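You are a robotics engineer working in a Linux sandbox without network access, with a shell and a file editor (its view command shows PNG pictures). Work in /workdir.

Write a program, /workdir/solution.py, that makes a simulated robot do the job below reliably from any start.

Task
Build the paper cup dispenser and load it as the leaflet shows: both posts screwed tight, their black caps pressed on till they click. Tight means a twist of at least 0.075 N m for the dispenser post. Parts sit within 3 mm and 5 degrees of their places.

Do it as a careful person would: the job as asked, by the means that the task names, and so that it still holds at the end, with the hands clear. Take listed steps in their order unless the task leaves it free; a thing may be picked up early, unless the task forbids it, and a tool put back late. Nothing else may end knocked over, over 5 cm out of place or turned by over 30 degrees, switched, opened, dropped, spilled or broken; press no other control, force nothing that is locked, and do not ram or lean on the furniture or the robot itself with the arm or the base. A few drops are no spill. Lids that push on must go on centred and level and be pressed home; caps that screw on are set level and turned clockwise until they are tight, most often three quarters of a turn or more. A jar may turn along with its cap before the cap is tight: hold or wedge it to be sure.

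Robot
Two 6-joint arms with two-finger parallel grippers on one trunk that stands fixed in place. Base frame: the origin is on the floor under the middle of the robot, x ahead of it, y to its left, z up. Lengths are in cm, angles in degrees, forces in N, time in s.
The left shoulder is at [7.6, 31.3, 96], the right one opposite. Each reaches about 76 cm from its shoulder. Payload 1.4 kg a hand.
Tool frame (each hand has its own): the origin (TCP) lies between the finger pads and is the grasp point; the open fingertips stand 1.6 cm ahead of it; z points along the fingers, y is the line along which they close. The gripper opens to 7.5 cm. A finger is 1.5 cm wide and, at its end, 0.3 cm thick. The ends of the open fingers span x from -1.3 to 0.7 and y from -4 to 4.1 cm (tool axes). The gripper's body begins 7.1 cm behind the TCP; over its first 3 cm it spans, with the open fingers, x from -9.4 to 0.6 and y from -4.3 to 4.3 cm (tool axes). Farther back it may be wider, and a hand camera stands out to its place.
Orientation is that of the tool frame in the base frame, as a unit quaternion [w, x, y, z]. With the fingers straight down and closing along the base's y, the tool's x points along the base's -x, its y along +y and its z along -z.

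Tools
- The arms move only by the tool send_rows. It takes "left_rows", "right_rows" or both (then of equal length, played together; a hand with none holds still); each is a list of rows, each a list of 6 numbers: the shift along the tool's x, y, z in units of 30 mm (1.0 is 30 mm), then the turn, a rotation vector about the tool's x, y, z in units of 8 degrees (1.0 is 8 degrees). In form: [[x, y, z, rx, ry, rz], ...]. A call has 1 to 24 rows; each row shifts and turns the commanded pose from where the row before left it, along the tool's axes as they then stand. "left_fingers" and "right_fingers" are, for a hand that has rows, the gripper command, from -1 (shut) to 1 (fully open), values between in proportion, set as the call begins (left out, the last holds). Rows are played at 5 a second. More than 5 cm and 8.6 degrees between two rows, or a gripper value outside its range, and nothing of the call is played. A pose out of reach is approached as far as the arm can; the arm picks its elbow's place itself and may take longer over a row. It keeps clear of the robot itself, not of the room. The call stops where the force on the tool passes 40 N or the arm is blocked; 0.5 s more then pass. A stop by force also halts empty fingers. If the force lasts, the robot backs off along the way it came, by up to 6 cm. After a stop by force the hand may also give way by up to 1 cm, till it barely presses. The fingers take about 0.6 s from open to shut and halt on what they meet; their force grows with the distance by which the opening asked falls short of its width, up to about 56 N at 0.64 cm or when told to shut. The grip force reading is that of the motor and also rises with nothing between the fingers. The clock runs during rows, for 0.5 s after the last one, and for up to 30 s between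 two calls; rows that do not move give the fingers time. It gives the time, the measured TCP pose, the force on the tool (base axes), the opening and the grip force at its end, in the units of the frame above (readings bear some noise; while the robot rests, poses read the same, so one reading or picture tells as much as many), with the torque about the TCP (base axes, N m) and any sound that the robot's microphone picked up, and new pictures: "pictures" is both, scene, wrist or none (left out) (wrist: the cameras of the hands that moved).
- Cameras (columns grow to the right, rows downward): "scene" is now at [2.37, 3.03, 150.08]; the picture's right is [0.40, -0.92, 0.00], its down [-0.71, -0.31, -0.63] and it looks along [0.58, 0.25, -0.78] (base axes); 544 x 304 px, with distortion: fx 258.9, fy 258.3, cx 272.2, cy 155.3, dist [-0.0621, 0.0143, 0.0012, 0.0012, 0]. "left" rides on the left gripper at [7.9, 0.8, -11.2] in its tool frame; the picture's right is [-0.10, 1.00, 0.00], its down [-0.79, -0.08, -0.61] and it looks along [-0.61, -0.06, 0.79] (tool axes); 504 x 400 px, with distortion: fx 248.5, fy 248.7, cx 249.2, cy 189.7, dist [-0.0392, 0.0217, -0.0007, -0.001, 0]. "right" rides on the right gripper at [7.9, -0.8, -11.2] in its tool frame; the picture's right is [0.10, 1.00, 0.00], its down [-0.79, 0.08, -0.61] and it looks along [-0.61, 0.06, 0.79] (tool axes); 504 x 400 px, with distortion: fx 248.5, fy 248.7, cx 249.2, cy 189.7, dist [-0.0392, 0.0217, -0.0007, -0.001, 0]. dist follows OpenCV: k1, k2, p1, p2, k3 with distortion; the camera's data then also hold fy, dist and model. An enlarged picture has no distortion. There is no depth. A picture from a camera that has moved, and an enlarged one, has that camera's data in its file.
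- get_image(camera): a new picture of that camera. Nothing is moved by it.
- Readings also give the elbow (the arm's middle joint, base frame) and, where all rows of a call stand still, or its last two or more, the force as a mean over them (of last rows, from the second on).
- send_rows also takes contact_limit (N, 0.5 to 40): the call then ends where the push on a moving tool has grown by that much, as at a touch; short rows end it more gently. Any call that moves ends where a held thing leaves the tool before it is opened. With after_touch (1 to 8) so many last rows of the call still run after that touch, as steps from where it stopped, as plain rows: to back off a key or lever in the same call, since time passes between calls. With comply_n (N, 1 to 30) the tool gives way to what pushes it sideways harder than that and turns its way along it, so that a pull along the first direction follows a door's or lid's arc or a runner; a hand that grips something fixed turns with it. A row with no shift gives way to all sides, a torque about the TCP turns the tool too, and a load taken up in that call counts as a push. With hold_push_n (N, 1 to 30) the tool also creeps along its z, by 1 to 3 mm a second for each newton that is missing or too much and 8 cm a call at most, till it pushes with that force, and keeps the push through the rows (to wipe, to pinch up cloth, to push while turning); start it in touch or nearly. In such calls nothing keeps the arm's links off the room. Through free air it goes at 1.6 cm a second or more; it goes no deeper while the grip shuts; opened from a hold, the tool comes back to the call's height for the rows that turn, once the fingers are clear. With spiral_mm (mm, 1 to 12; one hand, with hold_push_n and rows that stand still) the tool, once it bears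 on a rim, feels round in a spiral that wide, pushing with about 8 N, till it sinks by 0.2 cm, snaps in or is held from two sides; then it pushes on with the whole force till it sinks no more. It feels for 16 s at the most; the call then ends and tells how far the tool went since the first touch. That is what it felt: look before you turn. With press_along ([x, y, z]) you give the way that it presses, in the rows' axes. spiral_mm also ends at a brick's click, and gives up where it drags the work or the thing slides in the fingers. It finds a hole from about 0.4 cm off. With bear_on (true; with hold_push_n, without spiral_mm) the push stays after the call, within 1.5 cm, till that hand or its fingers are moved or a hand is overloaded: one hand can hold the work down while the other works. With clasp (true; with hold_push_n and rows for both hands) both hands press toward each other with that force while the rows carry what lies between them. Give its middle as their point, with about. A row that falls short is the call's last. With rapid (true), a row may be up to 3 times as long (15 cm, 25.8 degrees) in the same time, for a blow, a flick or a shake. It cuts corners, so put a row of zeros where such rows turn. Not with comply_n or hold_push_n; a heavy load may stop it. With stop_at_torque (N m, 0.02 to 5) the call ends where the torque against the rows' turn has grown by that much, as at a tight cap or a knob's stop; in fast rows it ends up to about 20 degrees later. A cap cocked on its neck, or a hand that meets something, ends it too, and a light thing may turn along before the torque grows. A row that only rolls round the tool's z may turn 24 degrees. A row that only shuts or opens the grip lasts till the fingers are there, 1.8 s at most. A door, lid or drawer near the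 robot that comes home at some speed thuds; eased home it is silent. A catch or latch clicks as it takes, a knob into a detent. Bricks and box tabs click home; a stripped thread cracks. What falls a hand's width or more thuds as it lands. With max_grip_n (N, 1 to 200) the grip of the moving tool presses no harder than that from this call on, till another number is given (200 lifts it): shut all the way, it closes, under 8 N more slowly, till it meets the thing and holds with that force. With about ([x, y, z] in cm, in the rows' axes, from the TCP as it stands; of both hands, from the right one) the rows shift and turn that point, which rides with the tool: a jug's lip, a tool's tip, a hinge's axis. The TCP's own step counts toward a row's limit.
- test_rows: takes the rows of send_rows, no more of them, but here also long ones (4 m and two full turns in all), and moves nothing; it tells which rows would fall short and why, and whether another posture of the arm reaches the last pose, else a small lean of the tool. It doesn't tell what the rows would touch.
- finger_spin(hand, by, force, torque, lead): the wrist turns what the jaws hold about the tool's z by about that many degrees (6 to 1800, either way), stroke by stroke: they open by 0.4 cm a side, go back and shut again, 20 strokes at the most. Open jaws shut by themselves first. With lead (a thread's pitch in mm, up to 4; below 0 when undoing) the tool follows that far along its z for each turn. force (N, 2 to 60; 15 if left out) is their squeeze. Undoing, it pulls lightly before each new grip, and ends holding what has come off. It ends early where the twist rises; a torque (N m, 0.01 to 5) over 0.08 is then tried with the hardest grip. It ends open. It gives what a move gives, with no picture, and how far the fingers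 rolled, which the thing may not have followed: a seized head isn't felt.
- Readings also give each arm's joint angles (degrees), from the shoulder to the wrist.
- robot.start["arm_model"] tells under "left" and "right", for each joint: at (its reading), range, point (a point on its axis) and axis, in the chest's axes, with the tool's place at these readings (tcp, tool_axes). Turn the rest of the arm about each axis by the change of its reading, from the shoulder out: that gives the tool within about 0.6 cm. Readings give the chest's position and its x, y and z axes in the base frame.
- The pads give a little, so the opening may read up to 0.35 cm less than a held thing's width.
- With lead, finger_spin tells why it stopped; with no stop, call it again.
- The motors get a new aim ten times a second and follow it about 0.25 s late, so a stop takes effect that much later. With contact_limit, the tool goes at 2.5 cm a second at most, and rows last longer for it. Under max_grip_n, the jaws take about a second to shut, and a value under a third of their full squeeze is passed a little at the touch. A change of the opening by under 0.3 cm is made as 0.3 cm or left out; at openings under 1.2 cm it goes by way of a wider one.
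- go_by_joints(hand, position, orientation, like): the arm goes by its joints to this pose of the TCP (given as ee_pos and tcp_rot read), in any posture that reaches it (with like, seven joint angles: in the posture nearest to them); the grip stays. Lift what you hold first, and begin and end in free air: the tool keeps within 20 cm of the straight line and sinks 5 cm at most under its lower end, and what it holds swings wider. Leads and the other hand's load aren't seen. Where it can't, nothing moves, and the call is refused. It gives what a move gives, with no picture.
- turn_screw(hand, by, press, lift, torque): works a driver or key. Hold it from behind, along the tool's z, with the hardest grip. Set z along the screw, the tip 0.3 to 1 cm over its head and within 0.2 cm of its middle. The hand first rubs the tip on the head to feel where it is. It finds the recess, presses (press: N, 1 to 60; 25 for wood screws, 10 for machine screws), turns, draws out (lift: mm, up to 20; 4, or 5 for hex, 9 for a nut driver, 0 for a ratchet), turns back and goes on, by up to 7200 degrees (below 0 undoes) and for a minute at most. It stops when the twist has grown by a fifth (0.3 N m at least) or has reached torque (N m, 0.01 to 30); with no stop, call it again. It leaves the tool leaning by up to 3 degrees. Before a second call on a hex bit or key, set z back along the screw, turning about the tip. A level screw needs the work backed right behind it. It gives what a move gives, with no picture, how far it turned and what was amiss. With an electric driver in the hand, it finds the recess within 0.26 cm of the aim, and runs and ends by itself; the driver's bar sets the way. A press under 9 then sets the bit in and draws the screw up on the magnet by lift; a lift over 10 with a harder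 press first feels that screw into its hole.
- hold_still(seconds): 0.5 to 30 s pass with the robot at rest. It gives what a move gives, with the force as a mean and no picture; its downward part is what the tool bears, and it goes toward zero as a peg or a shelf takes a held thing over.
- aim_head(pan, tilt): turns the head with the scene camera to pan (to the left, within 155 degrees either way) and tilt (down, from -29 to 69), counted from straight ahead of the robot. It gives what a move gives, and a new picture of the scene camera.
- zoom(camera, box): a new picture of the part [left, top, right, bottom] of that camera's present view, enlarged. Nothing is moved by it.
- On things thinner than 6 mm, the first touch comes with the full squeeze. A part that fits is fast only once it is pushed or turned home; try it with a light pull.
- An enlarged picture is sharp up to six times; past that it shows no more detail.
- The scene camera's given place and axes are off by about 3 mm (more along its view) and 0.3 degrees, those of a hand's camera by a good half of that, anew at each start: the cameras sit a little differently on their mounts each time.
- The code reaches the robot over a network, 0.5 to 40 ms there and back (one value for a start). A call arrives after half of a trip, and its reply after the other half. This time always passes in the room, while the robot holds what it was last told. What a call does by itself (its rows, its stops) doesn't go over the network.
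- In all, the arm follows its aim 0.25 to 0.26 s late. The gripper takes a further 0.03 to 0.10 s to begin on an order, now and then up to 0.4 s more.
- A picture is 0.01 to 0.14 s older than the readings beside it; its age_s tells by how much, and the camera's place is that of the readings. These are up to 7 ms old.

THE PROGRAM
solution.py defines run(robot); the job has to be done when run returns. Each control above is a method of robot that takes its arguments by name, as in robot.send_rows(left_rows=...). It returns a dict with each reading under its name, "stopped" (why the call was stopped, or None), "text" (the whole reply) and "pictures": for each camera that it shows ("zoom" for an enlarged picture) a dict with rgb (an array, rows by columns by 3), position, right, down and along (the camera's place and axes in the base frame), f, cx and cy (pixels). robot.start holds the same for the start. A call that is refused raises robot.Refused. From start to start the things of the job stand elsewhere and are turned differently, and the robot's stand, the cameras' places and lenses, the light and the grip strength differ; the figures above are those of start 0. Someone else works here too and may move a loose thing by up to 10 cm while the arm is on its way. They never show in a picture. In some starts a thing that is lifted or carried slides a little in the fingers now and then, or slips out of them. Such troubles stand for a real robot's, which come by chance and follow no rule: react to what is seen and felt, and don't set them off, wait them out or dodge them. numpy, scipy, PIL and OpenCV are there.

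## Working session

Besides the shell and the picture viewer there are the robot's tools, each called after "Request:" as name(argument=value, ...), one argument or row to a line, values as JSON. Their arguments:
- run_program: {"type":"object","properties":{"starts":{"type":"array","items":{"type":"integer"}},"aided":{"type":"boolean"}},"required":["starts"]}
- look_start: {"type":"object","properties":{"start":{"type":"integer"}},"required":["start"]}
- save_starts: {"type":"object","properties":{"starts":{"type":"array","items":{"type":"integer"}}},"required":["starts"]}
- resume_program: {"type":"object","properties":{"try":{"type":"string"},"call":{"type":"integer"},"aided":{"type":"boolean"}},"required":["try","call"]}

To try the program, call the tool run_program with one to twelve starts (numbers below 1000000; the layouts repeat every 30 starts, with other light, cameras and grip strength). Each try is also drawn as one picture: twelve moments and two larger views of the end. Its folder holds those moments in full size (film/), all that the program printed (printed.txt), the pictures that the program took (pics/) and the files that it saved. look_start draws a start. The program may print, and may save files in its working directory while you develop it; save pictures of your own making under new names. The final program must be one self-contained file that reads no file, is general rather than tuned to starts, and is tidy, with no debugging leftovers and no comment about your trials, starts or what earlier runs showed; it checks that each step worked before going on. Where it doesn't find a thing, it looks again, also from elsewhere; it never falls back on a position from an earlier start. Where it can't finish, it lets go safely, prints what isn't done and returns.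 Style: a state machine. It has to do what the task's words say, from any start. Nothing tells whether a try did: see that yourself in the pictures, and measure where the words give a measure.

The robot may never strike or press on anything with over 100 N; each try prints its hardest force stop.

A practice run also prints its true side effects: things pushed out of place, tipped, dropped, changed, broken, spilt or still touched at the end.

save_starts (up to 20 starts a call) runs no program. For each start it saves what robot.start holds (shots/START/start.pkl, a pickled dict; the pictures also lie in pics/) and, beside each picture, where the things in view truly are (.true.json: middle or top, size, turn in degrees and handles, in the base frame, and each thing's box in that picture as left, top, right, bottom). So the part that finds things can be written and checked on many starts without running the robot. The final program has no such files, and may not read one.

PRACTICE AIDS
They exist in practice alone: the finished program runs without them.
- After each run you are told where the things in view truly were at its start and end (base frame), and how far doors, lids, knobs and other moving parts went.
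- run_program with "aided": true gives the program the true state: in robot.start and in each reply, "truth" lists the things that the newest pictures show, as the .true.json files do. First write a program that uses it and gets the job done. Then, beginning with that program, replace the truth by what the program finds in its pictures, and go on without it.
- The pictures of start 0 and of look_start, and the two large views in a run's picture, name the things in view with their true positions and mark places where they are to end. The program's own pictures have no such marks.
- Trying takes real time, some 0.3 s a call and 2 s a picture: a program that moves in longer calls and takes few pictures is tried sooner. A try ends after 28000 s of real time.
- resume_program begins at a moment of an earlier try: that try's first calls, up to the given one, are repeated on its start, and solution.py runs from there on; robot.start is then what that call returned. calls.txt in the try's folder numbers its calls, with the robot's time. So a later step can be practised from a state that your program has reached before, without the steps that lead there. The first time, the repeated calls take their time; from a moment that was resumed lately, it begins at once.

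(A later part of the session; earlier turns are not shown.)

```bash
cd /workdir && cat src/00_head.py src/10_geometry.py src/20_shapes.py src/25_parts.py
```

```text
"""Builds and loads the paper cup dispenser."""
import collections
import itertools
import math

import cv2
import numpy as np
from numpy.linalg import norm
from scipy import ndimage
from scipy.sparse.csgraph import dijkstra
from scipy.spatial import ConvexHull
from scipy.spatial.distance import cdist
from scipy.spatial.transform import Rotation
# ---------------------------------------------------------------- geometry
# Lengths are in cm and angles in degrees. A pose is a 4x4 matrix.


def vec(*values):
    return np.array(values, float)


def unit(v):
    return np.asarray(v, float) / max(norm(v), 1e-9)


def turn(rotvec):
    """Rotation matrix of a rotation vector."""
    return cv2.Rodrigues(np.radians(np.asarray(rotvec, float)))[0]


def rotvec(matrix):
    return Rotation.from_matrix(matrix).as_rotvec(degrees=True)


def turn_x(angle):
    return turn((angle, 0, 0))


def turn_y(angle):
    return turn((0, angle, 0))


def turn_z(angle):
    return turn((0, 0, angle))


def swing(a, b):
    """The shortest rotation that takes direction a to direction b."""
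    axis = np.cross(unit(a), unit(b))
    if norm(axis) < 1e-7:
        axis = np.cross(a, (0.6, 0.8, 0.0))
    return turn(unit(axis) * angle_between(a, b))


def angle_between(a, b):
    return math.degrees(math.acos(np.clip(unit(a) @ unit(b), -1, 1)))


def azimuth(v):
    return math.degrees(math.atan2(v[1], v[0]))


def heading(angle):
    return vec(math.cos(math.radians(angle)), math.sin(math.radians(angle)), 0)


def wrap(angle, period=360):
    return (angle + period / 2) % period - period / 2


def pose(position=(0, 0, 0), rotation=None):
    out = np.eye(4)
    out[:3, 3] = position
    if rotation is not None:
        out[:3, :3] = rotation
    return out


def inverse(p):
    return pose(-p[:3, :3].T @ p[:3, 3], p[:3, :3].T)


def apply(p, points):
    return np.asarray(points, float) @ p[:3, :3].T + p[:3, 3]


def shifted(p, offset):
    return pose(p[:3, 3] + offset, p[:3, :3])


def raised(p, height):
    return shifted(p, vec(0, 0, height))


def twist(step):
    """Pose of a small step: shift, then rotation vector."""
    return pose(step[:3], turn(step[3:]))


def untwist(p):
    return np.r_[p[:3, 3], rotvec(p[:3, :3])]


def blend(a, b, share):
    delta = rotvec(a[:3, :3].T @ b[:3, :3])
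    return pose(a[:3, 3] + share * (b[:3, 3] - a[:3, 3]), a[:3, :3] @ turn(share * delta))


def gap(a, b):
    """Distance and angle between two poses."""
    return norm(a[:3, 3] - b[:3, 3]), norm(rotvec(a[:3, :3].T @ b[:3, :3]))


def lean(p):
    """How far a pose's z axis is from upright."""
    return angle_between(p[:3, 2], UP)


UP = vec(0, 0, 1)
FINGERS_DOWN = np.diag([-1.0, 1.0, -1.0])


def tool_pose(position, bearing=0.0, tilt=0.0, bank=0.0):
    """Fingers down, the camera on the side opposite to bearing, tips tilted toward bearing."""
    return pose(position, turn_z(bearing) @ turn_y(-tilt) @ turn_x(bank) @ FINGERS_DOWN)
# ---------------------------------------------------------------- shapes
# A shape is a list of solids. Each solid tells how far points are from it and which edges
# it shows to an eye.

CELL = 0.025


def distance_grid(outlines, holes=(), border=1.5):
    """Signed distance to a plane figure on a grid, and the grid's origin."""
    low = np.vstack(outlines).min(0) - border
    size = ((np.vstack(outlines).max(0) + border - low) / CELL).astype(int) + 1
    mask = np.zeros(size[::-1], np.uint8)
    for figures, value in ((outlines, 1), (holes, 0)):
        for figure in figures:
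            cv2.fillPoly(mask, [np.round((figure - low) / CELL * 16).astype(np.int32)], value, shift=4)
    grid = ndimage.distance_transform_edt(1 - mask) - ndimage.distance_transform_edt(mask)
    return (grid * CELL).astype(np.float32), low


def grid_distance(grid, low, a, b):
    column, row = (a - low[0]) / CELL + 0.5, (b - low[1]) / CELL + 0.5
    c, r = np.clip(column, 0, grid.shape[1] - 1), np.clip(row, 0, grid.shape[0] - 1)
    return grid[r.astype(int), c.astype(int)] + np.hypot(column - c, row - r) * CELL


def circle(x, y, radius, start=0.0, end=360.0, count=48):
    a = np.radians(np.linspace(start, end, count, endpoint=end - start < 360))
    return np.c_[x + radius * np.cos(a), y + radius * np.sin(a)]


def along_outline(outline, z, spacing):
    """Evenly spaced points and tangents on a closed outline."""
    closed = np.vstack([outline, outline[:1]])
    sides = np.diff(closed, axis=0)
    length = np.r_[0, np.cumsum(norm(sides, axis=1))]
    count = max(8, int(length[-1] / spacing))
    s = (np.arange(count) + 0.5) * length[-1] / count
    points = np.c_[np.interp(s, length, closed[:, 0]), np.interp(s, length, closed[:, 1]), np.full(count, z)]
    return points, np.c_[sides[np.searchsorted(length, s) - 1], np.zeros(count)]


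class Lathe:
    """A solid of revolution. The profile lists (radius, z); edges are those of its corners that show."""

    def __init__(self, profile, edges=None, at=(0.0, 0.0), clear=False):
        self.profile, self.at, self.clear = np.array(profile, float), vec(*at, 0), clear
        self.rings = self.profile if edges is None else self.profile[list(edges)]
        self.rings = self.rings[self.rings[:, 0] > 0]
        self.grid, self.origin = distance_grid([self.profile, self.profile * (-1, 1)])
        radius = self.profile[:, 0].max()
        self.low = self.at + (-radius, -radius, self.profile[:, 1].min())
        self.high = self.at + (radius, radius, self.profile[:, 1].max())
        self.corners = np.vstack([np.c_[circle(*at, r, count=24), np.full(24, z)] for r, z in self.profile])

    def distance(self, p):
        radius = np.hypot(p[..., 0] - self.at[0], p[..., 1] - self.at[1])
        return grid_distance(self.grid, self.origin, radius, p[..., 2])

    def edges(self, eye, spacing):
        for radius, z in self.rings:
            a = np.linspace(0, 2 * np.pi, max(10, int(2 * np.pi * radius / spacing)), endpoint=False)
            yield (self.at + np.c_[radius * np.cos(a), radius * np.sin(a), np.full(len(a), z)],
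                   np.c_[-np.sin(a), np.cos(a), np.zeros(len(a))])
        eye = eye - self.at
        for (r0, z0), (r1, z1) in zip(self.profile, self.profile[1:]):
            if z1 - z0 < 0.3 or min(r0, r1) <= 0:
                continue
            cosine = (r0 + (r1 - r0) / (z1 - z0) * (eye[2] - z0)) / max(norm(eye[:2]), 1e-6)
            if abs(cosine) >= 1:
                continue
            count = max(2, int((z1 - z0) / spacing))
            share = (np.arange(count)[:, None] + 0.5) / count
            for sign in (-1, 1):
                out = heading(azimuth(eye) + sign * math.degrees(math.acos(cosine)))
                line = (r1 - r0) * out + (z1 - z0) * UP
                yield self.at + r0 * out + z0 * UP + share * line, np.tile(line, (count, 1))


class Slab:
    """A flat figure with holes, between two heights."""
    clear = False

    def __init__(self, outline, holes, bottom, top):
        self.outlines, self.bottom, self.top = [outline] + list(holes), bottom, top
        self.grid, self.origin = distance_grid([outline], holes)
        self.low, self.high = np.r_[outline.min(0), bottom], np.r_[outline.max(0), top]
        self.corners = np.vstack([np.c_[outline, np.full(len(outline), z)] for z in (bottom, top)])

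    def distance(self, p):
        flat = grid_distance(self.grid, self.origin, p[..., 0], p[..., 1])
        upright = np.maximum(self.bottom - p[..., 2], p[..., 2] - self.top)
        return np.where((flat > 0) & (upright > 0), np.hypot(flat, upright), np.maximum(flat, upright))

    def edges(self, eye, spacing):
        for outline in self.outlines:
            for z in (self.bottom, self.top):
                yield along_outline(outline, z, spacing)


class Hull:
    """The convex hull of some points. It hides things and is in the way, but has no edges to fit."""
    clear = False

    def __init__(self, corners):
        self.corners = np.array(corners, float)
        self.planes = np.unique(ConvexHull(self.corners).equations.round(5), axis=0)
        self.low, self.high = self.corners.min(0), self.corners.max(0)

    def distance(self, p):
        return (p @ self.planes[:, :3].T + self.planes[:, 3]).max(-1)

    def edges(self, eye, spacing):
        return ()


class Balls:
    """Some spheres, given as rows of x, y, z and radius."""
    clear = False

    def __init__(self, balls):
        self.balls = balls
        self.low, self.high = (balls[:, :3] - balls[:, 3:]).min(0), (balls[:, :3] + balls[:, 3:]).max(0)

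    def distance(self, p):
        return (cdist(p.reshape(-1, 3), self.balls[:, :3]) - self.balls[:, 3]).min(1).reshape(p.shape[:-1])


def box(x, y, z):
    return Hull(list(itertools.product(x, y, z)))


def rounded_rectangle(length, width, radius):
    x, y = length / 2 - radius, width / 2 - radius
    corners = ((x, y, 0), (-x, y, 90), (-x, -y, 180), (x, -y, 270))
    return np.vstack([circle(cx, cy, radius, a, a + 90, 9) for cx, cy, a in corners])


def blocked(points, eye, solid, margin):
    """Which points the solid hides from the eye; all in the solid's own frame."""
    ray = eye - points
    length = norm(ray, axis=1)
    ray = ray / length[:, None]
    pad = max(margin, 0)
    safe = np.where(np.abs(ray) < 1e-6, 1e-6, ray)
    a, b = (solid.low - pad - points) / safe, (solid.high + pad - points) / safe
    enter = np.maximum(np.minimum(a, b).max(1), 0.03)
    leave = np.minimum(np.maximum(a, b).min(1), length)
    hit = np.flatnonzero(leave > enter)
    out = np.zeros(len(points), bool)
    if len(hit):
        t = enter[hit, None] + (leave - enter)[hit, None] * np.linspace(0.01, 1, 28) ** 1.5
        out[hit] = (solid.distance(points[hit, None] + t[..., None] * ray[hit, None]) < margin).any(1)
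    return out


class Body:
    """Something with a pose in its parent's frame, and perhaps a shape."""

    def __init__(self, name, local, shape=(), parent=None):
        self.name, self.local, self.shape, self.parent = name, local, shape, parent

    @property
    def pose(self):
        return self.local if self.parent is None else self.parent.pose @ self.local

    @property
    def position(self):
        return self.pose[:3, 3]

    def put(self, world, parent=None):
        self.parent = parent
        self.local = world.copy() if parent is None else inverse(parent.pose) @ world

    def basis(self):
        """The steps of the body that its terms in the filter stand for."""
        return np.eye(6)

    def correct(self, change):
        self.local = self.local @ twist(change)

    def corners(self, heights=None):
        """The corners of the box round the body, or round its stretch between two heights."""
        ranges = np.c_[np.min([s.low for s in self.shape], 0), np.max([s.high for s in self.shape], 0)]
        return apply(self.pose, list(itertools.product(ranges[0], ranges[1], heights or ranges[2])))

    def rides_on(self, other):
        return self is other or (self.parent is not None and self.parent.rides_on(other))

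    def distance(self, points):
        local = apply(inverse(self.pose), points)
        return np.min([solid.distance(local) for solid in self.shape], axis=0)

    def hides(self, points, eye, margin):
        back = inverse(self.pose)
        points, eye = apply(back, points), apply(back, eye)
        out = np.zeros(len(points), bool)
        for solid in self.shape:
            if not solid.clear:
                out |= blocked(points, eye, solid, margin)
        return out


def skin_and_core(shape):
    """Points spread over a shape's surface, and a few spread over its inside."""
    low, high = np.min([s.low for s in shape], 0), np.max([s.high for s in shape], 0)
    lines = [np.linspace(a, b, int((b - a) / 0.15) + 2) for a, b in zip(low, high)]
    grid = np.stack(np.meshgrid(*lines), -1).reshape(-1, 3)
    depth = np.min([solid.distance(grid) for solid in shape], 0)
    skin, core = grid[np.abs(depth) < 0.07], grid[depth < max(0.5 * depth.min(), -0.3)]
    skin = skin[np.argsort(-norm(skin - (low + high) / 2, axis=1))]
    skin = skin[np.unique(np.floor(skin / 0.9), axis=0, return_index=True)[1]]
    return skin, np.random.default_rng(0).choice(core, 48)
# ---------------------------------------------------------------- the parts
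# Each part has its origin in the middle of its underside as the leaflet has it, and z up.

TABLE = 73.0
POST_SPAN = 5.2
PAD, FINGERTIP = vec(0, 0, 0), vec(0.15, 0, 0.9)  # the points of the tool that take long and short things

Grasp = collections.namedtuple('Grasp', 'tool width opening cost')

# Heights of a part's origin over the foot's on its way down: where it meets each rim that may hold it up, where it
# is past all of them and can't fall off, the highest at which the hand may let go, and where it ends.
Fitting = collections.namedtuple('Fitting', 'rims caught released seat')

# Colours as logarithms of brightness, green over red and blue over green, against the table's: mean and spread.
GREEN = ((-0.5, 0.44, -0.28), (0.5, 0.1, 0.08))
CREAM = ((0.25, -0.017, -0.04), (0.35, 0.02, 0.018))
PAPER = ((0.2, -0.015, -0.015), (0.3, 0.03, 0.03))
WHITE = ((0.25, 0.01, 0.0), (0.2, 0.035, 0.03))
CHALK = ((-0.05, 0.04, 0.012), (0.35, 0.02, 0.03))
BLUE = ((-0.8, 0.42, 0.7), (0.5, 0.15, 0.25))
GREY = ((-0.6, 0.08, 0.03), (0.35, 0.08, 0.07))
BLACK = ((-1.3, 0.03, 0.04), (0.45, 0.08, 0.08))
STEEL = ((-0.4, 0.1, -0.04), (0.35, 0.12, 0.09))
GLASS = ((-0.2, 0.11, 0.0), (0.35, 0.04, 0.04))
GLASS_ON_GREEN = ((-0.4, 0.3, -0.13), (0.3, 0.07, 0.05))


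def grasps(places, tilts, width, opening, point):
    """Grasps at some places on a part, each given as a position, a bearing and a cost."""
    return [Grasp(tool_pose(place, bearing, tilt) @ pose(-point), width, opening, cost + (tilt / 90) ** 2)
            for place, bearing, cost in places for tilt in tilts]


def round_grasps(costs, width, opening, point=PAD):
    return grasps([((0, 0, z), 0, cost) for z, cost in costs.items()], np.arange(-98, 99, 7), width, opening, point)


def wall_grasps(radius, z, angles, width, cost):
    """Pinches of a ring's wall, with one finger inside it."""
    places = [(radius * heading(angle) + z * UP, angle + side, cost) for angle in angles for side in (-90, 90)]
    return grasps(places, np.arange(-14, 57, 7), width, width + 1.8, FINGERTIP)


def plate_grasps(bore):
    """Grasps by an ear or by the ring: deep ones for a plate on its supports, shallow ones for one that lies flat."""
    out = []
    for z, cost in ((0.4, 0), (1.08, 1)):
        out += grasps([((-5, 0, z), 0, cost), ((5.2, 0, z), 0, cost + 0.3)], np.arange(-28, 57, 7), 2.6, 4.6, FINGERTIP)
        out += wall_grasps((bore + 3.6) / 2, z, (70, 90, 110), 3.6 - bore, cost + 0.8)
    return out


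def ring_plate(bore, hole):
    ear, ring = 1.3, 3.6
    neck = math.degrees(math.asin(ear / ring))
    half = np.vstack([circle(POST_SPAN, 0, ear, -90, 90, 17), circle(0, 0, ring, neck, 180 - neck, 33)])
    holes = [circle(0, 0, bore, count=72), circle(POST_SPAN, 0, hole), circle(-POST_SPAN, 0, hole)]
    return [Slab(np.vstack([half, -half]), holes, 0, 0.8)]


def stud(x):
    return Lathe([(0, 1.2), (0.3, 1.2), (0.3, 2.22), (0, 2.3)], at=(x, 0))


class Kind:
    """A kind of thing: its shape and colours, the tilts at which it can rest, how it is held and how it is fitted."""

    def __init__(self, name, shape, colours, tilts=(0,), count=1, flips=False, holds=(), grip=0, fitting=None):
        self.name, self.shape, self.colours, self.count = name, shape, colours, count
        self.grasps, self.grip, self.fitting = holds, grip, fitting
        self.round = isinstance(shape[0], Lathe)
        self.height = max(solid.high[2] for solid in shape)
        self.size = norm(shape[0].high - shape[0].low)
        self.turns = [pose(rotation=turn_z(angle)) for angle in range(0, 360, 10 if self.round else 180)]
        self.sides = [pose()] + ([self.flip] if flips else [])
        self.skin, self.core = skin_and_core(shape)
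        self.rests = [self.rest(tilt) for tilt in tilts]

    @property
    def flip(self):
        return pose((0, 0, self.height), turn_x(180))

    def rest(self, tilt):
        """The pose at which it rests, at some tilt, with its middle over the origin."""
        tilted = pose(rotation=turn_x(tilt)) @ pose((0, 0, -self.height / 2))
        return raised(tilted, -min(apply(tilted, solid.corners)[:, 2].min() for solid in self.shape))


LEAFLET = Kind('leaflet', [Slab(rounded_rectangle(42, 30.4, 0.1), [], 0, 0.3)], [PAPER], tilts=(60,))
BOARD = Kind('board', [Slab(rounded_rectangle(22, 27, 0.2), [], 0, 0.8)], [GREEN], count=2)
FOOT = Kind('foot', [Slab(rounded_rectangle(15.2, 9.6, 2), [], 0, 1.2), stud(POST_SPAN), stud(-POST_SPAN)], [CREAM])
POST = Kind('post', [Lathe([(0, 0), (0.9, 0), (0.9, 7.2), (0.6, 7.2), (0.6, 16.4), (0.4, 16.4), (0.4, 18.6), (0, 18.6)])],
            [STEEL, GLASS_ON_GREEN], tilts=(0, 90), count=2,
            holds=round_grasps({8.6: 0.1, 10.4: 0, 12.2: 0, 13.7: 0.2, 15.2: 0.4}, 1.2, 3.6), grip=35,
            fitting=Fitting([2.3], 1.9, 1.6, 1.2))
BLUE_PLATE = Kind('blue plate', ring_plate(2.65, 0.65), [BLUE], flips=True,
                  holds=plate_grasps(2.65), grip=60, fitting=Fitting([19.8, 17.6], 17.0, 13.0, 8.4))
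COLLAR = Kind('collar', [Lathe([(2.3, 0), (2.55, 0), (2.55, 0.8), (3.05, 0.8), (3.05, 2.2), (2.8, 2.2), (2.8, 1.2), (2.3, 1.2)])],
              [GREY], tilts=(0, 180),
              holds=round_grasps({1.9: 0}, 6.1, 7.5, FINGERTIP) + wall_grasps(2.9, 2.28, [90], 0.3, 0.5), grip=20,
              fitting=Fitting([9.2], 8.8, 8.4, 8.4))
TUBE = Kind('tube', [Lathe([(2.58, 0), (2.75, 0), (2.75, 10), (2.58, 10)], edges=(1, 2), clear=True)],
            [GLASS, GLASS_ON_GREEN], tilts=(0, 90), flips=True,
            holds=round_grasps({5.5: 0.2, 7.0: 0, 8.2: 0, 9.0: 0.3}, 5.5, 7.5), grip=20, fitting=Fitting([10.6], 10.1, 9.6, 9.6))
WHITE_PLATE = Kind('white plate', ring_plate(2.82, 0.45), [WHITE], flips=True,
                   holds=plate_grasps(2.82), grip=60, fitting=Fitting([19.8], 18.6, 17.6, 17.6))
CAP = Kind('cap', [Lathe([(0.42, 0), (0.85, 0), (0.85, 1.64), (0.5, 2), (0, 2), (0, 1.4), (0.42, 1.4)], edges=(0, 1, 2, 3))],
           [BLACK], tilts=(0, 90, 180), count=2,
           holds=round_grasps({1.2: 0}, 1.7, 3.7, FINGERTIP), grip=60, fitting=Fitting([19.8], 19.2, 18.4, 18.4))
CUPS = Kind('cups', [Lathe([(0, 0), (1.65, 0), (2.25, 4.3), (2.42, 4.3), (2.42, 11.2), (2.2, 11.2), (1.6, 7), (0, 7)], edges=(1, 3, 4, 5))],
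            [CHALK], tilts=(0, 90, 180),
            holds=round_grasps({7.0: 0.6, 8.6: 0.3, 10.0: 0}, 4.84, 7.2), grip=12, fitting=Fitting([19.6, 15.3], 14.6, 14.0, 5.4))
LID = Kind('lid', [Lathe([(0, 0), (2.48, 0), (2.48, 0.7), (2.75, 0.7), (2.75, 1), (0.68, 1.3), (0.68, 1.8), (0.85, 1.8), (0.85, 2.8), (0, 2.8)],
                         edges=(1, 3, 4, 7, 8))],
           [BLUE], tilts=(0, 136, 180),
           holds=round_grasps({2.4: 0}, 1.7, 3.7, FINGERTIP), grip=60, fitting=Fitting([19.6], 19.3, 18.9, 18.9))
KINDS = [LEAFLET, BOARD, FOOT, BLUE_PLATE, LID, WHITE_PLATE, CUPS, COLLAR, CAP, TUBE, POST]  # the plainest to see first


class Part(Body):
    """A thing of some kind. Its parent is None on the table, else the hand or the foot that carries it."""

    def __init__(self, kind, local):
        super().__init__(kind.name, local, kind.shape)
        self.kind = kind

    @property
    def middle(self):
        return apply(self.pose, (0, 0, self.kind.height / 2))
```

```bash
cd /workdir && cat src/30_fit.py
```

```text
# ---------------------------------------------------------------- fitting shapes to pictures


class Picture:
    """An undistorted picture and the body of the camera that took it."""

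    def __init__(self, data, camera, blockers=()):
        self.rgb, self.f, self.centre = data['rgb'], data['f'], vec(data['cx'], data['cy']) - 0.5
        self.camera, self.blockers = camera, list(blockers)
        self.size = vec(self.rgb.shape[1], self.rgb.shape[0])
        level = max(float(np.percentile(self.rgb[::4, ::4], 75)), 40.0)
        self.smooth = cv2.GaussianBlur(np.sqrt((self.rgb.astype(np.float32) + 6) / level) * 100, (0, 0), 0.9)
        self.noise = 0.15 + float(np.median(norm(np.diff(self.smooth[::5], axis=1), axis=2)))

    def project(self, points):
        local = apply(inverse(self.camera.pose), points)
        return local[..., :2] / np.maximum(local[..., 2:], 0.5) * self.f + self.centre

    def ray(self, pixels):
        flat = (np.asarray(pixels, float) - self.centre) / self.f
        return np.concatenate([flat, np.ones_like(flat[..., :1])], -1) @ self.camera.pose[:3, :3].T

    def on_level(self, pixels, z):
        """Where the rays through these pixels meet the level z."""
        eye, ray = self.camera.position, self.ray(pixels)
        return eye + ray * ((z - eye[2]) / ray[..., 2:])

    def inside(self, pixels, border=3):
        return ((pixels > border) & (pixels < self.size - 1 - border)).all(-1)

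    def sample(self, image, pixels):
        pixels = pixels.astype(np.float32)
        return cv2.remap(image, pixels[..., 0], pixels[..., 1], cv2.INTER_LINEAR, borderMode=cv2.BORDER_REPLICATE)


class Outline:
    """The edge points of one body that one picture should show."""

    def __init__(self, picture, body, others=(), pitch=7.0):
        self.picture, self.body = picture, body
        place, camera = body.pose, picture.camera.pose
        eye = camera[:3, 3]
        middle = apply(place, (body.shape[0].low + body.shape[0].high) / 2)
        spacing = np.clip(pitch * norm(middle - eye) / picture.f, 0.08, 1.5)
        curves = [c for solid in body.shape for c in solid.edges(apply(inverse(place), eye), spacing)]
        points = apply(place, np.vstack([c[0] for c in curves]))
        tangents = np.vstack([c[1] for c in curves]) @ place[:3, :3].T
        keep = np.flatnonzero(picture.inside(picture.project(points)) & ((points - eye) @ camera[:3, 2] > 2))
        keep = keep[~body.hides(points[keep], eye, -0.03)]
        for other in others:
            if other is not body:
                keep = keep[~other.hides(points[keep], eye, -0.03)]
        for other in picture.blockers:
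            keep = keep[~other.hides(points[keep], eye, 0.25)]
        self.curve = np.concatenate([np.full(len(c[0]), i) for i, c in enumerate(curves)])[keep]
        self.points, tangents = points[keep], tangents[keep]
        self.pixels = picture.project(self.points)
        along = picture.project(self.points + 0.01 * tangents / norm(tangents, axis=1)[:, None]) - self.pixels
        self.along = along / np.maximum(norm(along, axis=1), 1e-9)[:, None]
        self.across = self.along[:, ::-1] * (1, -1)
        local = apply(inverse(camera), self.points)
        self.scale = picture.f / local[:, 2]
        pull = np.c_[self.across, -(self.across * local[:, :2]).sum(1) / local[:, 2]]
        self.pull = (pull * self.scale[:, None]) @ camera[:3, :3].T

    def __len__(self):
        return len(self.points)

    def jacobian(self, body):
        """Pixels that each point moves across its edge for a step of the body, in the body's axes."""
        sign = int(self.body.rides_on(body)) - int(self.picture.camera.rides_on(body))
        place = body.pose
        moment = np.radians(np.cross(self.points - place[:3, 3], self.pull))
        return sign * np.c_[self.pull @ place[:3, :3], moment @ place[:3, :3]]

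    def strength(self, reach):
        """Edge strength, from 0 to 1, at whole pixel steps across each point."""
        steps = np.arange(-reach - 1, reach + 2)[None, :, None]
        grid = self.pixels[:, None] + steps * self.across[:, None]
        rows = [self.picture.sample(self.picture.smooth, grid + k * self.along[:, None]) for k in (-2.5, 0, 2.5)]
        mean = (rows[0] + rows[1] + rows[2]) / 3
        slope = norm(mean[:, 2:] - mean[:, :-2], axis=2) / 2
        slope = np.maximum(slope - norm(rows[2] - rows[0], axis=2)[:, 1:-1] / 8, 0)
        return slope * self.picture.inside(grid[:, 1:-1], 1) / self.picture.noise

    def candidates(self, reach, count):
        """Offsets and weights of the strongest edges across each point."""
        slope = self.strength(reach)
        left, mid, right = slope[:, :-2], slope[:, 1:-1], slope[:, 2:]
        peaks = np.where((mid > left) & (mid >= right), mid, 0)
        best = np.argsort(-peaks, axis=1)[:, :count]
        left, mid, right, peaks = (np.take_along_axis(a, best, 1) for a in (left, mid, right, peaks))
        fine = np.clip(0.5 * (right - left) / np.maximum(2 * mid - left - right, 1e-6), -0.5, 0.5)
        peaks = np.maximum(peaks - 0.7, 0)
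        return best + 1 - reach + fine, peaks / (peaks + 2.0)


def coarse_search(jacobian, start, offsets, weights, reach):
    """Looks, by sampling, for the step that puts most points on edges."""
    rng = np.random.default_rng(0)
    thin = slice(None, None, 1 + len(jacobian) // 500)
    jacobian, offsets, weights = jacobian[thin], offsets[thin], weights[thin]
    _, effect, ways = np.linalg.svd(jacobian, full_matrices=False)
    ways = ways[:max(1, (effect > 0.6 * math.sqrt(len(jacobian))).sum())]
    jacobian, start = (jacobian @ ways.T).astype(np.float32), ways @ start
    steps = np.arange(-reach, reach + 1)
    rows = np.arange(len(jacobian)) * len(steps)
    seeds, spread, blur = -start[None], 1.15, max(reach / 9, 1.5)
    for count, kept in ((4000, 24), (2400, 12), (1500, 6), (1200, 1)):
        table = (weights[..., None] * np.exp(-0.5 * ((steps - offsets[..., None]) / blur) ** 2)).max(1)
        table = table - 0.5 * table.mean(1, keepdims=True)
        table[:, [0, -1]] = 0
        trials = seeds[np.arange(count) % len(seeds)] + spread * rng.standard_normal((count, len(start)))
        trials[:len(seeds)] = seeds
        moves = np.clip(np.rint(trials.astype(np.float32) @ jacobian.T).astype(int) + reach, 0, 2 * reach)
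        score = table.ravel()[moves + rows].mean(1) - 0.002 * ((trials + start) ** 2).sum(1)
        seeds = trials[np.argsort(-score)[:kept]]
        spread, blur = spread * 0.36, max(blur * 0.62, 1.2)
    return seeds[0] @ ways


class Fit:
    """Moves the loose bodies until the edges of the parts lie on the edges in the pictures.

    root is a square root of the covariance of the loose bodies' poses, each in its own axes.
    """

    def __init__(self, pictures, parts, loose, root, others=(), search=True):
        self.pictures, self.parts, self.others = pictures, parts, list(parts) + [o for o in others if o not in parts]
        self.loose, self.root = loose, root
        self.priors = [body.local.copy() for body in loose]
        self.state = np.zeros(root.shape[1])
        self.covariance = np.eye(len(self.state))
        self.outlines, self.support = [], np.zeros(0)
        for reach in ([None] if search else []) + [9, 5]:
            self.improve(reach)

    def improve(self, reach):
        outlines = [Outline(picture, part, self.others) for picture in self.pictures for part in self.parts]
        self.outlines = outlines = [o for o in outlines if len(o) > 3]
        if not outlines:
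            return
        jacobian = np.vstack([np.hstack([o.jacobian(body) for body in self.loose]) for o in outlines]) @ self.root
        search = reach is None
        if search:
            reach = int(np.clip(2.8 * np.percentile(norm(jacobian, axis=1), 85), 9, 110))
        found = [o.candidates(reach, 3 + reach // 9) for o in outlines]
        offsets, weights = np.vstack([f[0] for f in found]), np.vstack([f[1] for f in found])
        scale = np.concatenate([o.scale for o in outlines])
        step = coarse_search(jacobian, self.state, offsets, weights, reach) if search else 0 * self.state
        floor = 0.6 + 0.012 * scale
        for width in np.geomspace(max(reach / 22, 2.5) if reach > 5 else 1.2, 0.5, 9):
            spread = np.hypot(floor, width)
            miss = offsets - (jacobian @ step)[:, None]
            share = weights * np.exp(-0.5 * (miss / spread[:, None]) ** 2)
            self.support = share.max(1)
            share /= share.sum(1, keepdims=True) + 0.12
            trust = share.sum(1) / spread ** 2 * 0.4
            normal = (jacobian.T * trust) @ jacobian + np.eye(len(step))
            push = jacobian.T @ ((share * miss).sum(1) / spread ** 2 * 0.4) - self.state - step
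            step = step + np.linalg.solve(normal, push)
        self.state, self.covariance = self.state + step, np.linalg.inv(normal)
        for body, prior, change in zip(self.loose, self.priors, (self.root @ self.state).reshape(-1, 6)):
            body.local = prior @ twist(change)

    def match(self, body=None):
        """Mean support, from 0 to 1, that the pictures give to a part's edges, and how many points show."""
        if not self.outlines:
            return 0.0, 0
        mine = np.concatenate([np.full(len(o), body in (None, o.body)) for o in self.outlines])
        return (float(self.support[mine].mean()) if mine.any() else 0.0), int(mine.sum())

    def undo(self):
        for body, prior in zip(self.loose, self.priors):
            body.local = prior


class Belief:
    """A Kalman filter over the poses of all bodies: hands, cameras and parts."""
    JITTER = vec(0.008, 0.008, 0.008, 0.03, 0.03, 0.03)

    def __init__(self):
        self.slots, self.covariance = {}, np.zeros((0, 0))

    def reset(self, body, spread):
        """Forgets what was known of a body. spread is a covariance or a list of standard deviations."""
        if body not in self.slots:
            self.slots[body] = slice(len(self.covariance), len(self.covariance) + len(spread))
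            self.covariance = np.pad(self.covariance, (0, len(spread)))
        self.scale(body, np.zeros(len(spread)))
        self.loosen(body, spread)

    def scale(self, body, factors):
        self.covariance[self.slots[body]] *= factors[:, None]
        self.covariance[:, self.slots[body]] *= factors

    def loosen(self, body, spread):
        slot = self.slots[body]
        self.covariance[slot, slot] += np.diag(np.square(spread)) if np.ndim(spread) == 1 else spread

    def mapping(self, bodies):
        out = np.zeros((len(bodies), 6, len(self.covariance)))
        for rows, body in zip(out, bodies):
            rows[:, self.slots[body]] = body.basis()
        return out.reshape(6 * len(bodies), -1)

    def fit(self, pictures, parts, others=(), search=True):
        """Fits parts to pictures. The result counts only once it is accepted."""
        seen = list(parts) + [picture.camera for picture in pictures]
        loose = [body for body in self.slots if any(s.rides_on(body) for s in seen)]
        mapping = self.mapping(loose)
        variances, ways = np.linalg.eigh(mapping @ self.covariance @ mapping.T + np.diag(np.tile(self.JITTER, len(loose)) ** 2))
        fit = Fit(pictures, parts, loose, ways * np.sqrt(variances), others, search)
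        fit.gain = self.covariance @ mapping.T @ ways / np.sqrt(variances)
        return fit

    def accept(self, fit):
        fit.undo()
        change = fit.gain @ fit.state
        self.covariance = self.covariance - fit.gain @ (np.eye(len(fit.state)) - fit.covariance) @ fit.gain.T
        for body, slot in self.slots.items():
            body.correct(change[slot])

    def doubt(self, body, other, point):
        """The covariance of a point's place on one body, as seen from another."""
        bodies = [b for b in self.slots if body.rides_on(b) != other.rides_on(b)]
        rows = []
        for b in bodies:
            axes = b.pose[:3, :3]
            rows.append(np.c_[axes, np.radians(np.cross(axes.T, point - b.position)).T] * (1 if body.rides_on(b) else -1))
        mapping = np.hstack(rows) @ self.mapping(bodies)
        return mapping @ self.covariance @ mapping.T
```

```bash
cd /workdir && cat src/35_scan.py src/40_kinematics.py
```

```text
# ---------------------------------------------------------------- finding things

Sighting = collections.namedtuple('Sighting', 'score part')
BENCH = (vec(16, -62), vec(96, 62))  # the corners of the area in which things are sought
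DIRECTIONS = 8


def area_grid(area, step):
    return np.stack(np.meshgrid(*[np.arange(a, b, step) for a, b in zip(*area)], [TABLE]), -1).reshape(-1, 3)


def floor_under(points, things):
    """The height of the table, or of a board or the foot, under each of some points."""
    out = np.full(len(points), TABLE)
    for thing in things:
        if thing.kind in (BOARD, FOOT):
            slab, local = thing.shape[0], apply(inverse(thing.pose), points)
            out[grid_distance(slab.grid, slab.origin, local[:, 0], local[:, 1]) < 0] = TABLE + slab.top
    return out


def rest_spread(part, shift, lift, tilt, yaw):
    """A covariance of a part's pose from spreads along and about the base's axes, at its middle."""
    turns = screws(part.pose, np.tile(part.middle, (3, 1)), np.eye(3))
    ways = np.c_[np.vstack([part.pose[:3, :3].T, np.zeros((3, 3))]), turns] * (shift, shift, lift, tilt, tilt, yaw)
    return ways @ ways.T


class Scan:
    """Searches one picture for things at rest, by their colours and by their edges."""

    def __init__(self, picture, known):
        self.picture, self.known = picture, known
        logs = np.log(cv2.GaussianBlur(picture.rgb.astype(np.float32), (0, 0), 1.2) + 4)
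        self.tones = np.stack([logs.mean(2), logs[..., 1] - logs[..., 0], logs[..., 2] - logs[..., 1]], -1)
        spots = area_grid((vec(26, -50), vec(72, 50)), 0.7)
        spots = spots[picture.inside(picture.project(spots))]
        on_board = floor_under(spots, [thing for thing in known if thing.kind is BOARD]) > TABLE
        self.tones -= np.median(self.values(self.tones, spots) - np.outer(on_board, GREEN[0]), 0) if len(spots) else 0
        mixed = picture.smooth @ np.float32([[0.6, -2, 0], [0.6, 2, -2], [0.6, 0, 2]])
        across, down = (cv2.Sobel(mixed, -1, *order, scale=0.125 / picture.noise) for order in ((1, 0), (0, 1)))
        angles = np.arange(DIRECTIONS) * np.pi / DIRECTIONS
        slopes = np.array([norm(across * np.float32(math.cos(a)) + down * np.float32(math.sin(a)), axis=2) for a in angles])
        slopes = np.maximum(slopes - np.roll(slopes, DIRECTIONS // 2, 0) - 0.5, 0)
        self.edges = slopes / (slopes + 1.5)

    def values(self, image, points):
        columns, rows = np.moveaxis(np.clip(self.picture.project(points) + 0.5, 0, self.picture.size - 1).astype(int), -1, 0)
        return image[rows, columns]

    def likeness(self, kind):
        """How well, from 0 to 1, each pixel's colour suits a kind."""
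        misses = [(((self.tones - np.float32(mean)) / np.float32(spread)) ** 2).sum(2) for mean, spread in kind.colours]
        return 1 / (1 + 0.25 * np.min(misses, 0)) ** 2

    def guesses(self, kind, likeness, area):
        """Poses on a grid at which both colours and edges suit a kind, the best first."""
        picture, step = self.picture, np.clip(kind.size / 30, 0.25, 1.0)
        spots = area_grid(area, step)
        spots[:, 2] = floor_under(spots, self.known)
        spots = spots[picture.inside(picture.project(spots))]
        if not len(spots):
            return []
        scale = picture.f / np.median(norm(spots - picture.camera.position, axis=1))
        blur, reach = int(0.5 * step * scale) * 2 + 3, int(0.5 * kind.size * scale) | 1
        edges = np.array([cv2.dilate(e, np.ones((blur, blur))) for e in self.edges])
        hints = cv2.blur(likeness * cv2.blur(edges.max(0), (2 * blur, 2 * blur)), (blur, blur))
        hints = cv2.dilate(hints, np.ones((reach, reach)))
        edges -= 0.6 * cv2.blur(edges.mean(0), (5 * blur, 5 * blur))
        out = []
        for rest in kind.rests:
            upright = kind.round and abs(rest[2, 2]) > 0.99
            span = 180 if rest[2, 2] > 0.99 or len(kind.sides) > 1 else 360
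            yaws = [0] if upright else np.linspace(0, span, int(math.radians(span) * kind.size / 3 / step), endpoint=False)
            likely = spots[self.values(hints, spots + apply(rest, (0, 0, kind.height / 2))) > 0.2]
            blocks = np.floor(likely[:, :2] / max(kind.size, 10)) @ (1, 100)
            for block, yaw in itertools.product(np.unique(blocks), yaws):
                near = likely[blocks == block]
                part = Part(kind, pose(near.mean(0), turn_z(yaw)) @ rest)
                shifts = (near - near.mean(0))[:, None]
                colour = self.values(likeness, apply(part.pose, kind.core[:20]) + shifts).mean(1)
                shifts, colour = shifts[colour > 0.3], colour[colour > 0.3]
                outline = Outline(picture, part, pitch=max(kind.size * scale / 18, 3)) if len(shifts) else ()
                if len(outline) > 8:
                    ways = np.rint(np.arctan2(outline.across[:, 1], outline.across[:, 0]) * DIRECTIONS / np.pi).astype(int)
                    columns, rows = np.clip(picture.project(outline.points + shifts) + 0.5, 0, picture.size - 1).astype(int).T
                    scores = edges[ways[:, None] % DIRECTIONS, rows, columns].mean(0) * np.sqrt(colour)
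                    out += [(scores[k], shifted(part.pose, shifts[k, 0])) for k in np.argsort(-scores)[:4]]
        return [place for _, place in sorted(out, key=lambda guess: -guess[0])]

    def is_free(self, part):
        """Whether a part is neither inside a known thing nor mostly hidden."""
        core, eye = apply(part.pose, part.kind.core), self.picture.camera.position
        hidden = np.zeros(len(core), bool)
        for thing in self.known:
            hidden |= thing.hides(core, eye, -0.05) & (thing.kind not in (BOARD, FOOT))
            if (thing.distance(core) < 0.1).mean() > 0.25 and thing.kind is not BOARD:
                return False
        return hidden.mean() < 0.6

    def judge(self, part, likeness):
        """Fits a part to the picture and gives a score for the result."""
        size = part.kind.size
        variances, ways = np.linalg.eigh(rest_spread(part, 0.2 + size / 80, 0.03, 4 if part.kind.round else 0.3, 2 + 40 / size))
        fit = Fit([self.picture], [part], [part], ways * np.sqrt(np.maximum(variances, 1e-8)), self.known)
        support, count = fit.match()
        return support * math.sqrt(self.values(likeness, apply(part.pose, part.kind.core)).mean()) * count / (count + 3)

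    def search(self, kind, area=BENCH, tries=10):
        """The best sighting of a kind that is none of the known things, or None."""
        likeness, tried, sightings = self.likeness(kind), [], []
        for place in self.guesses(kind, likeness, area)[:400]:
            part = Part(kind, place)
            twins = [other for other in tried if norm(other.middle - part.middle) < 0.25 * kind.size]
            axis = 2 if kind.round else 0
            if len(twins) < 6 and all(angle_between(place[:3, axis], other.pose[:3, axis]) > 25 for other in twins) and self.is_free(part):
                tried.append(Part(kind, place))
                score = self.judge(part, likeness)
                if self.is_free(part):
                    sightings.append(Sighting(score, part))
                if len(tried) == tries:
                    break
        self.last = sorted(sightings, key=lambda s: -s.score)
        return max(sightings, key=lambda sighting: sighting.score, default=None)
# ---------------------------------------------------------------- arm kinematics
# Joints, alike for both arms: swivel, shoulder, elbow, wrist pitch, wrist yaw, roll.
# All functions take single values or stacks of them.

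ARM_BASE = {'left': vec(6, 30, 96), 'right': vec(6, -30, 96)}
SHOULDER_OUT, UPPER_ARM, FOREARM, WRIST_LINK, WRIST_TO_TCP = 2.0, 26.4, vec(24.5, 0, 6), 7.4, vec(-4.4, 0, -16.63)
PLAY = 0.2
JOINT_LOW, JOINT_HIGH = vec(-100, -45, 22, -88, -88, -118), vec(100, 118, 165, 88, 88, 118)


def about(axis, angle):
    c, s = np.cos(np.radians(angle)), np.sin(np.radians(angle))
    i, j = (axis + 1) % 3, (axis + 2) % 3
    out = np.zeros(np.shape(angle) + (3, 3))
    out[..., axis, axis], out[..., i, i], out[..., j, j], out[..., i, j], out[..., j, i] = 1, c, c, -s, s
    return out


def linkage(side, q):
    """The tool's pose, and a point and the direction of each joint's axis."""
    swivel = about(2, q[..., 0])
    pitch = swivel @ about(1, q[..., 1] + q[..., 2] + q[..., 3] - 180)
    rolled = pitch @ about(0, q[..., 4]) @ about(2, q[..., 5])
    shoulder = ARM_BASE[side] + SHOULDER_OUT * swivel[..., 0]
    elbow = shoulder + UPPER_ARM * (swivel @ about(1, q[..., 1]))[..., 2]
    wrist = elbow + swivel @ about(1, q[..., 1] + q[..., 2] - 90) @ FOREARM
    cross = wrist - WRIST_LINK * pitch[..., 2]
    tool = np.zeros(q.shape[:-1] + (4, 4))
    tool[..., :3, :3], tool[..., :3, 3], tool[..., 3, 3] = rolled @ FINGERS_DOWN, cross + rolled @ WRIST_TO_TCP, 1
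    points = np.stack([0 * cross + ARM_BASE[side], shoulder, elbow, wrist, cross, cross], -2)
    axes = np.stack([swivel[..., 2]] + 3 * [swivel[..., 1]] + [pitch[..., 0], rolled[..., 2]], -2)
    return tool, points, axes


def forward(side, q):
    return linkage(side, q)[0]


def joints_for(side, tool):
    """Joint angles for a tool pose. Out of reach, the elbow's angle is far under its limit."""
    rolled = tool[..., :3, :3] @ FINGERS_DOWN
    cross = tool[..., :3, 3] - rolled @ WRIST_TO_TCP - ARM_BASE[side]
    swivel = np.degrees(np.arctan2(cross[..., 1], cross[..., 0]))
    local = about(2, -swivel) @ rolled
    yaw = -np.degrees(np.arcsin(np.clip(local[..., 1, 2], -1, 1)))
    pitch = np.arctan2(local[..., 0, 2], local[..., 2, 2])
    roll = np.degrees(np.arctan2(local[..., 1, 0], local[..., 1, 1]))
    out = np.hypot(cross[..., 0], cross[..., 1]) - SHOULDER_OUT + WRIST_LINK * np.sin(pitch)
    up = cross[..., 2] + WRIST_LINK * np.cos(pitch)
    length = norm(FOREARM)
    cosine = (out ** 2 + up ** 2 - UPPER_ARM ** 2 - length ** 2) / (2 * UPPER_ARM * length)
    bend = np.arccos(np.clip(cosine, -1, 1))
    shoulder = np.degrees(np.arctan2(out, up) - np.arctan2(length * np.sin(bend), UPPER_ARM + length * np.cos(bend)))
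    elbow = np.degrees(bend + math.atan2(FOREARM[2], FOREARM[0]))
    wrist = np.degrees(pitch) + 180 - shoulder - elbow
    return np.stack([swivel, shoulder, elbow - 100 * np.maximum(cosine - 1, 0), wrist, yaw, roll], -1)


def joint_room(q):
    """Degrees from the nearest joint limit."""
    return np.minimum(q - JOINT_LOW, JOINT_HIGH - q).min(-1)


def screws(tool, points, axes):
    """Steps of the tool, in its own axes, for a degree of turn about each of some lines."""
    return np.c_[np.radians(np.cross(axes, tool[:3, 3] - points)) @ tool[:3, :3], axes @ tool[:3, :3]].T


PALM = [box((-9.4, 0.7), (-4.3, 4.3), (-10.1, -6.5)), box((-7.6, -1.2), (-3.2, 3.2), (-20, -10))]


class Hand(Body):
    """A hand, which truly is some way from where the motors say.

    Its terms in the filter are joint offsets, sag under gravity, shifts of base and tool, the joints'
    play, and a remainder that holds only near the present posture.
    """
    LOCAL = vec(0.09, 0.09, 0.09, 0.2, 0.2, 0.2)
    SPREAD = np.r_[0.5, 1.0, 1.0, 2.0, 2.0, 1.2, 0.15, 0.15, 1.2, 1.2, 0.3, 0.3, 0.3, 0.5, 0.5, 0.5,
                   0.1, 0.1, 0.1, 0.3, 0.3, 0.3, 0.08, 0.05, 0.05, 0.05, 0.08, 0.08, LOCAL]

    def __init__(self, side, belief):
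        super().__init__(side + ' hand', pose(), PALM)
        self.side, self.belief, self.terms = side, belief, np.zeros(len(self.SPREAD))
        self.q, self.play = None, np.zeros(6)
        self.terms[22] = -0.17
        belief.reset(self, self.SPREAD)

    def basis(self, q=None, play=None):
        tool, points, axes = linkage(self.side, self.q if q is None else q)
        joints = screws(tool, points, axes)
        masses = np.vstack([points[2], points[3], apply(tool, (-4.4, 0, -12))])
        load = [np.cross(axes[j], (masses[first:] - points[j]).sum(0))[2] * 0.09
                for j, first in ((1, 0), (2, 1), (3, 2), (4, 2))]
        shifts = np.vstack([tool[:3, :3].T, np.zeros((3, 3))])
        tilts = screws(tool, np.tile(points[0], (3, 1)), np.eye(3))
        play = self.play if play is None else play
        return np.hstack([joints, joints[:, 1:5] * load, shifts, tilts, np.eye(6), joints * play, np.eye(6)])

    def correct(self, change):
        self.terms = self.terms + change
        self.local = forward(self.side, self.q) @ twist(self.basis() @ self.terms)

    def follow(self, q):
        """Takes in new joint readings. The local remainder fades as the joints move."""
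        if self.q is not None and np.abs(q - self.q).max() > 0.12:
            self.play = np.clip(self.play + (q - self.q) / PLAY, -1, 1)
            kept = math.exp(-norm(q - self.q) / 40)
            factors = np.r_[np.ones(len(self.terms) - 6), np.full(6, kept)]
            self.terms = self.terms * factors
            self.belief.scale(self, factors)
            self.belief.loosen(self, (factors < 1) * self.SPREAD * math.sqrt(max(1 - kept ** 2, 0.06)))
        self.q = q
        self.correct(0)

    def joints(self, target):
        """The joint readings at which the hand truly has this pose."""
        q, play = joints_for(self.side, target), self.play
        for _ in range(2):
            q = joints_for(self.side, target @ inverse(twist(self.basis(q, play) @ self.terms)))
            play = np.clip(self.play + (q - self.q) / PLAY, -1, 1)
        return q
```

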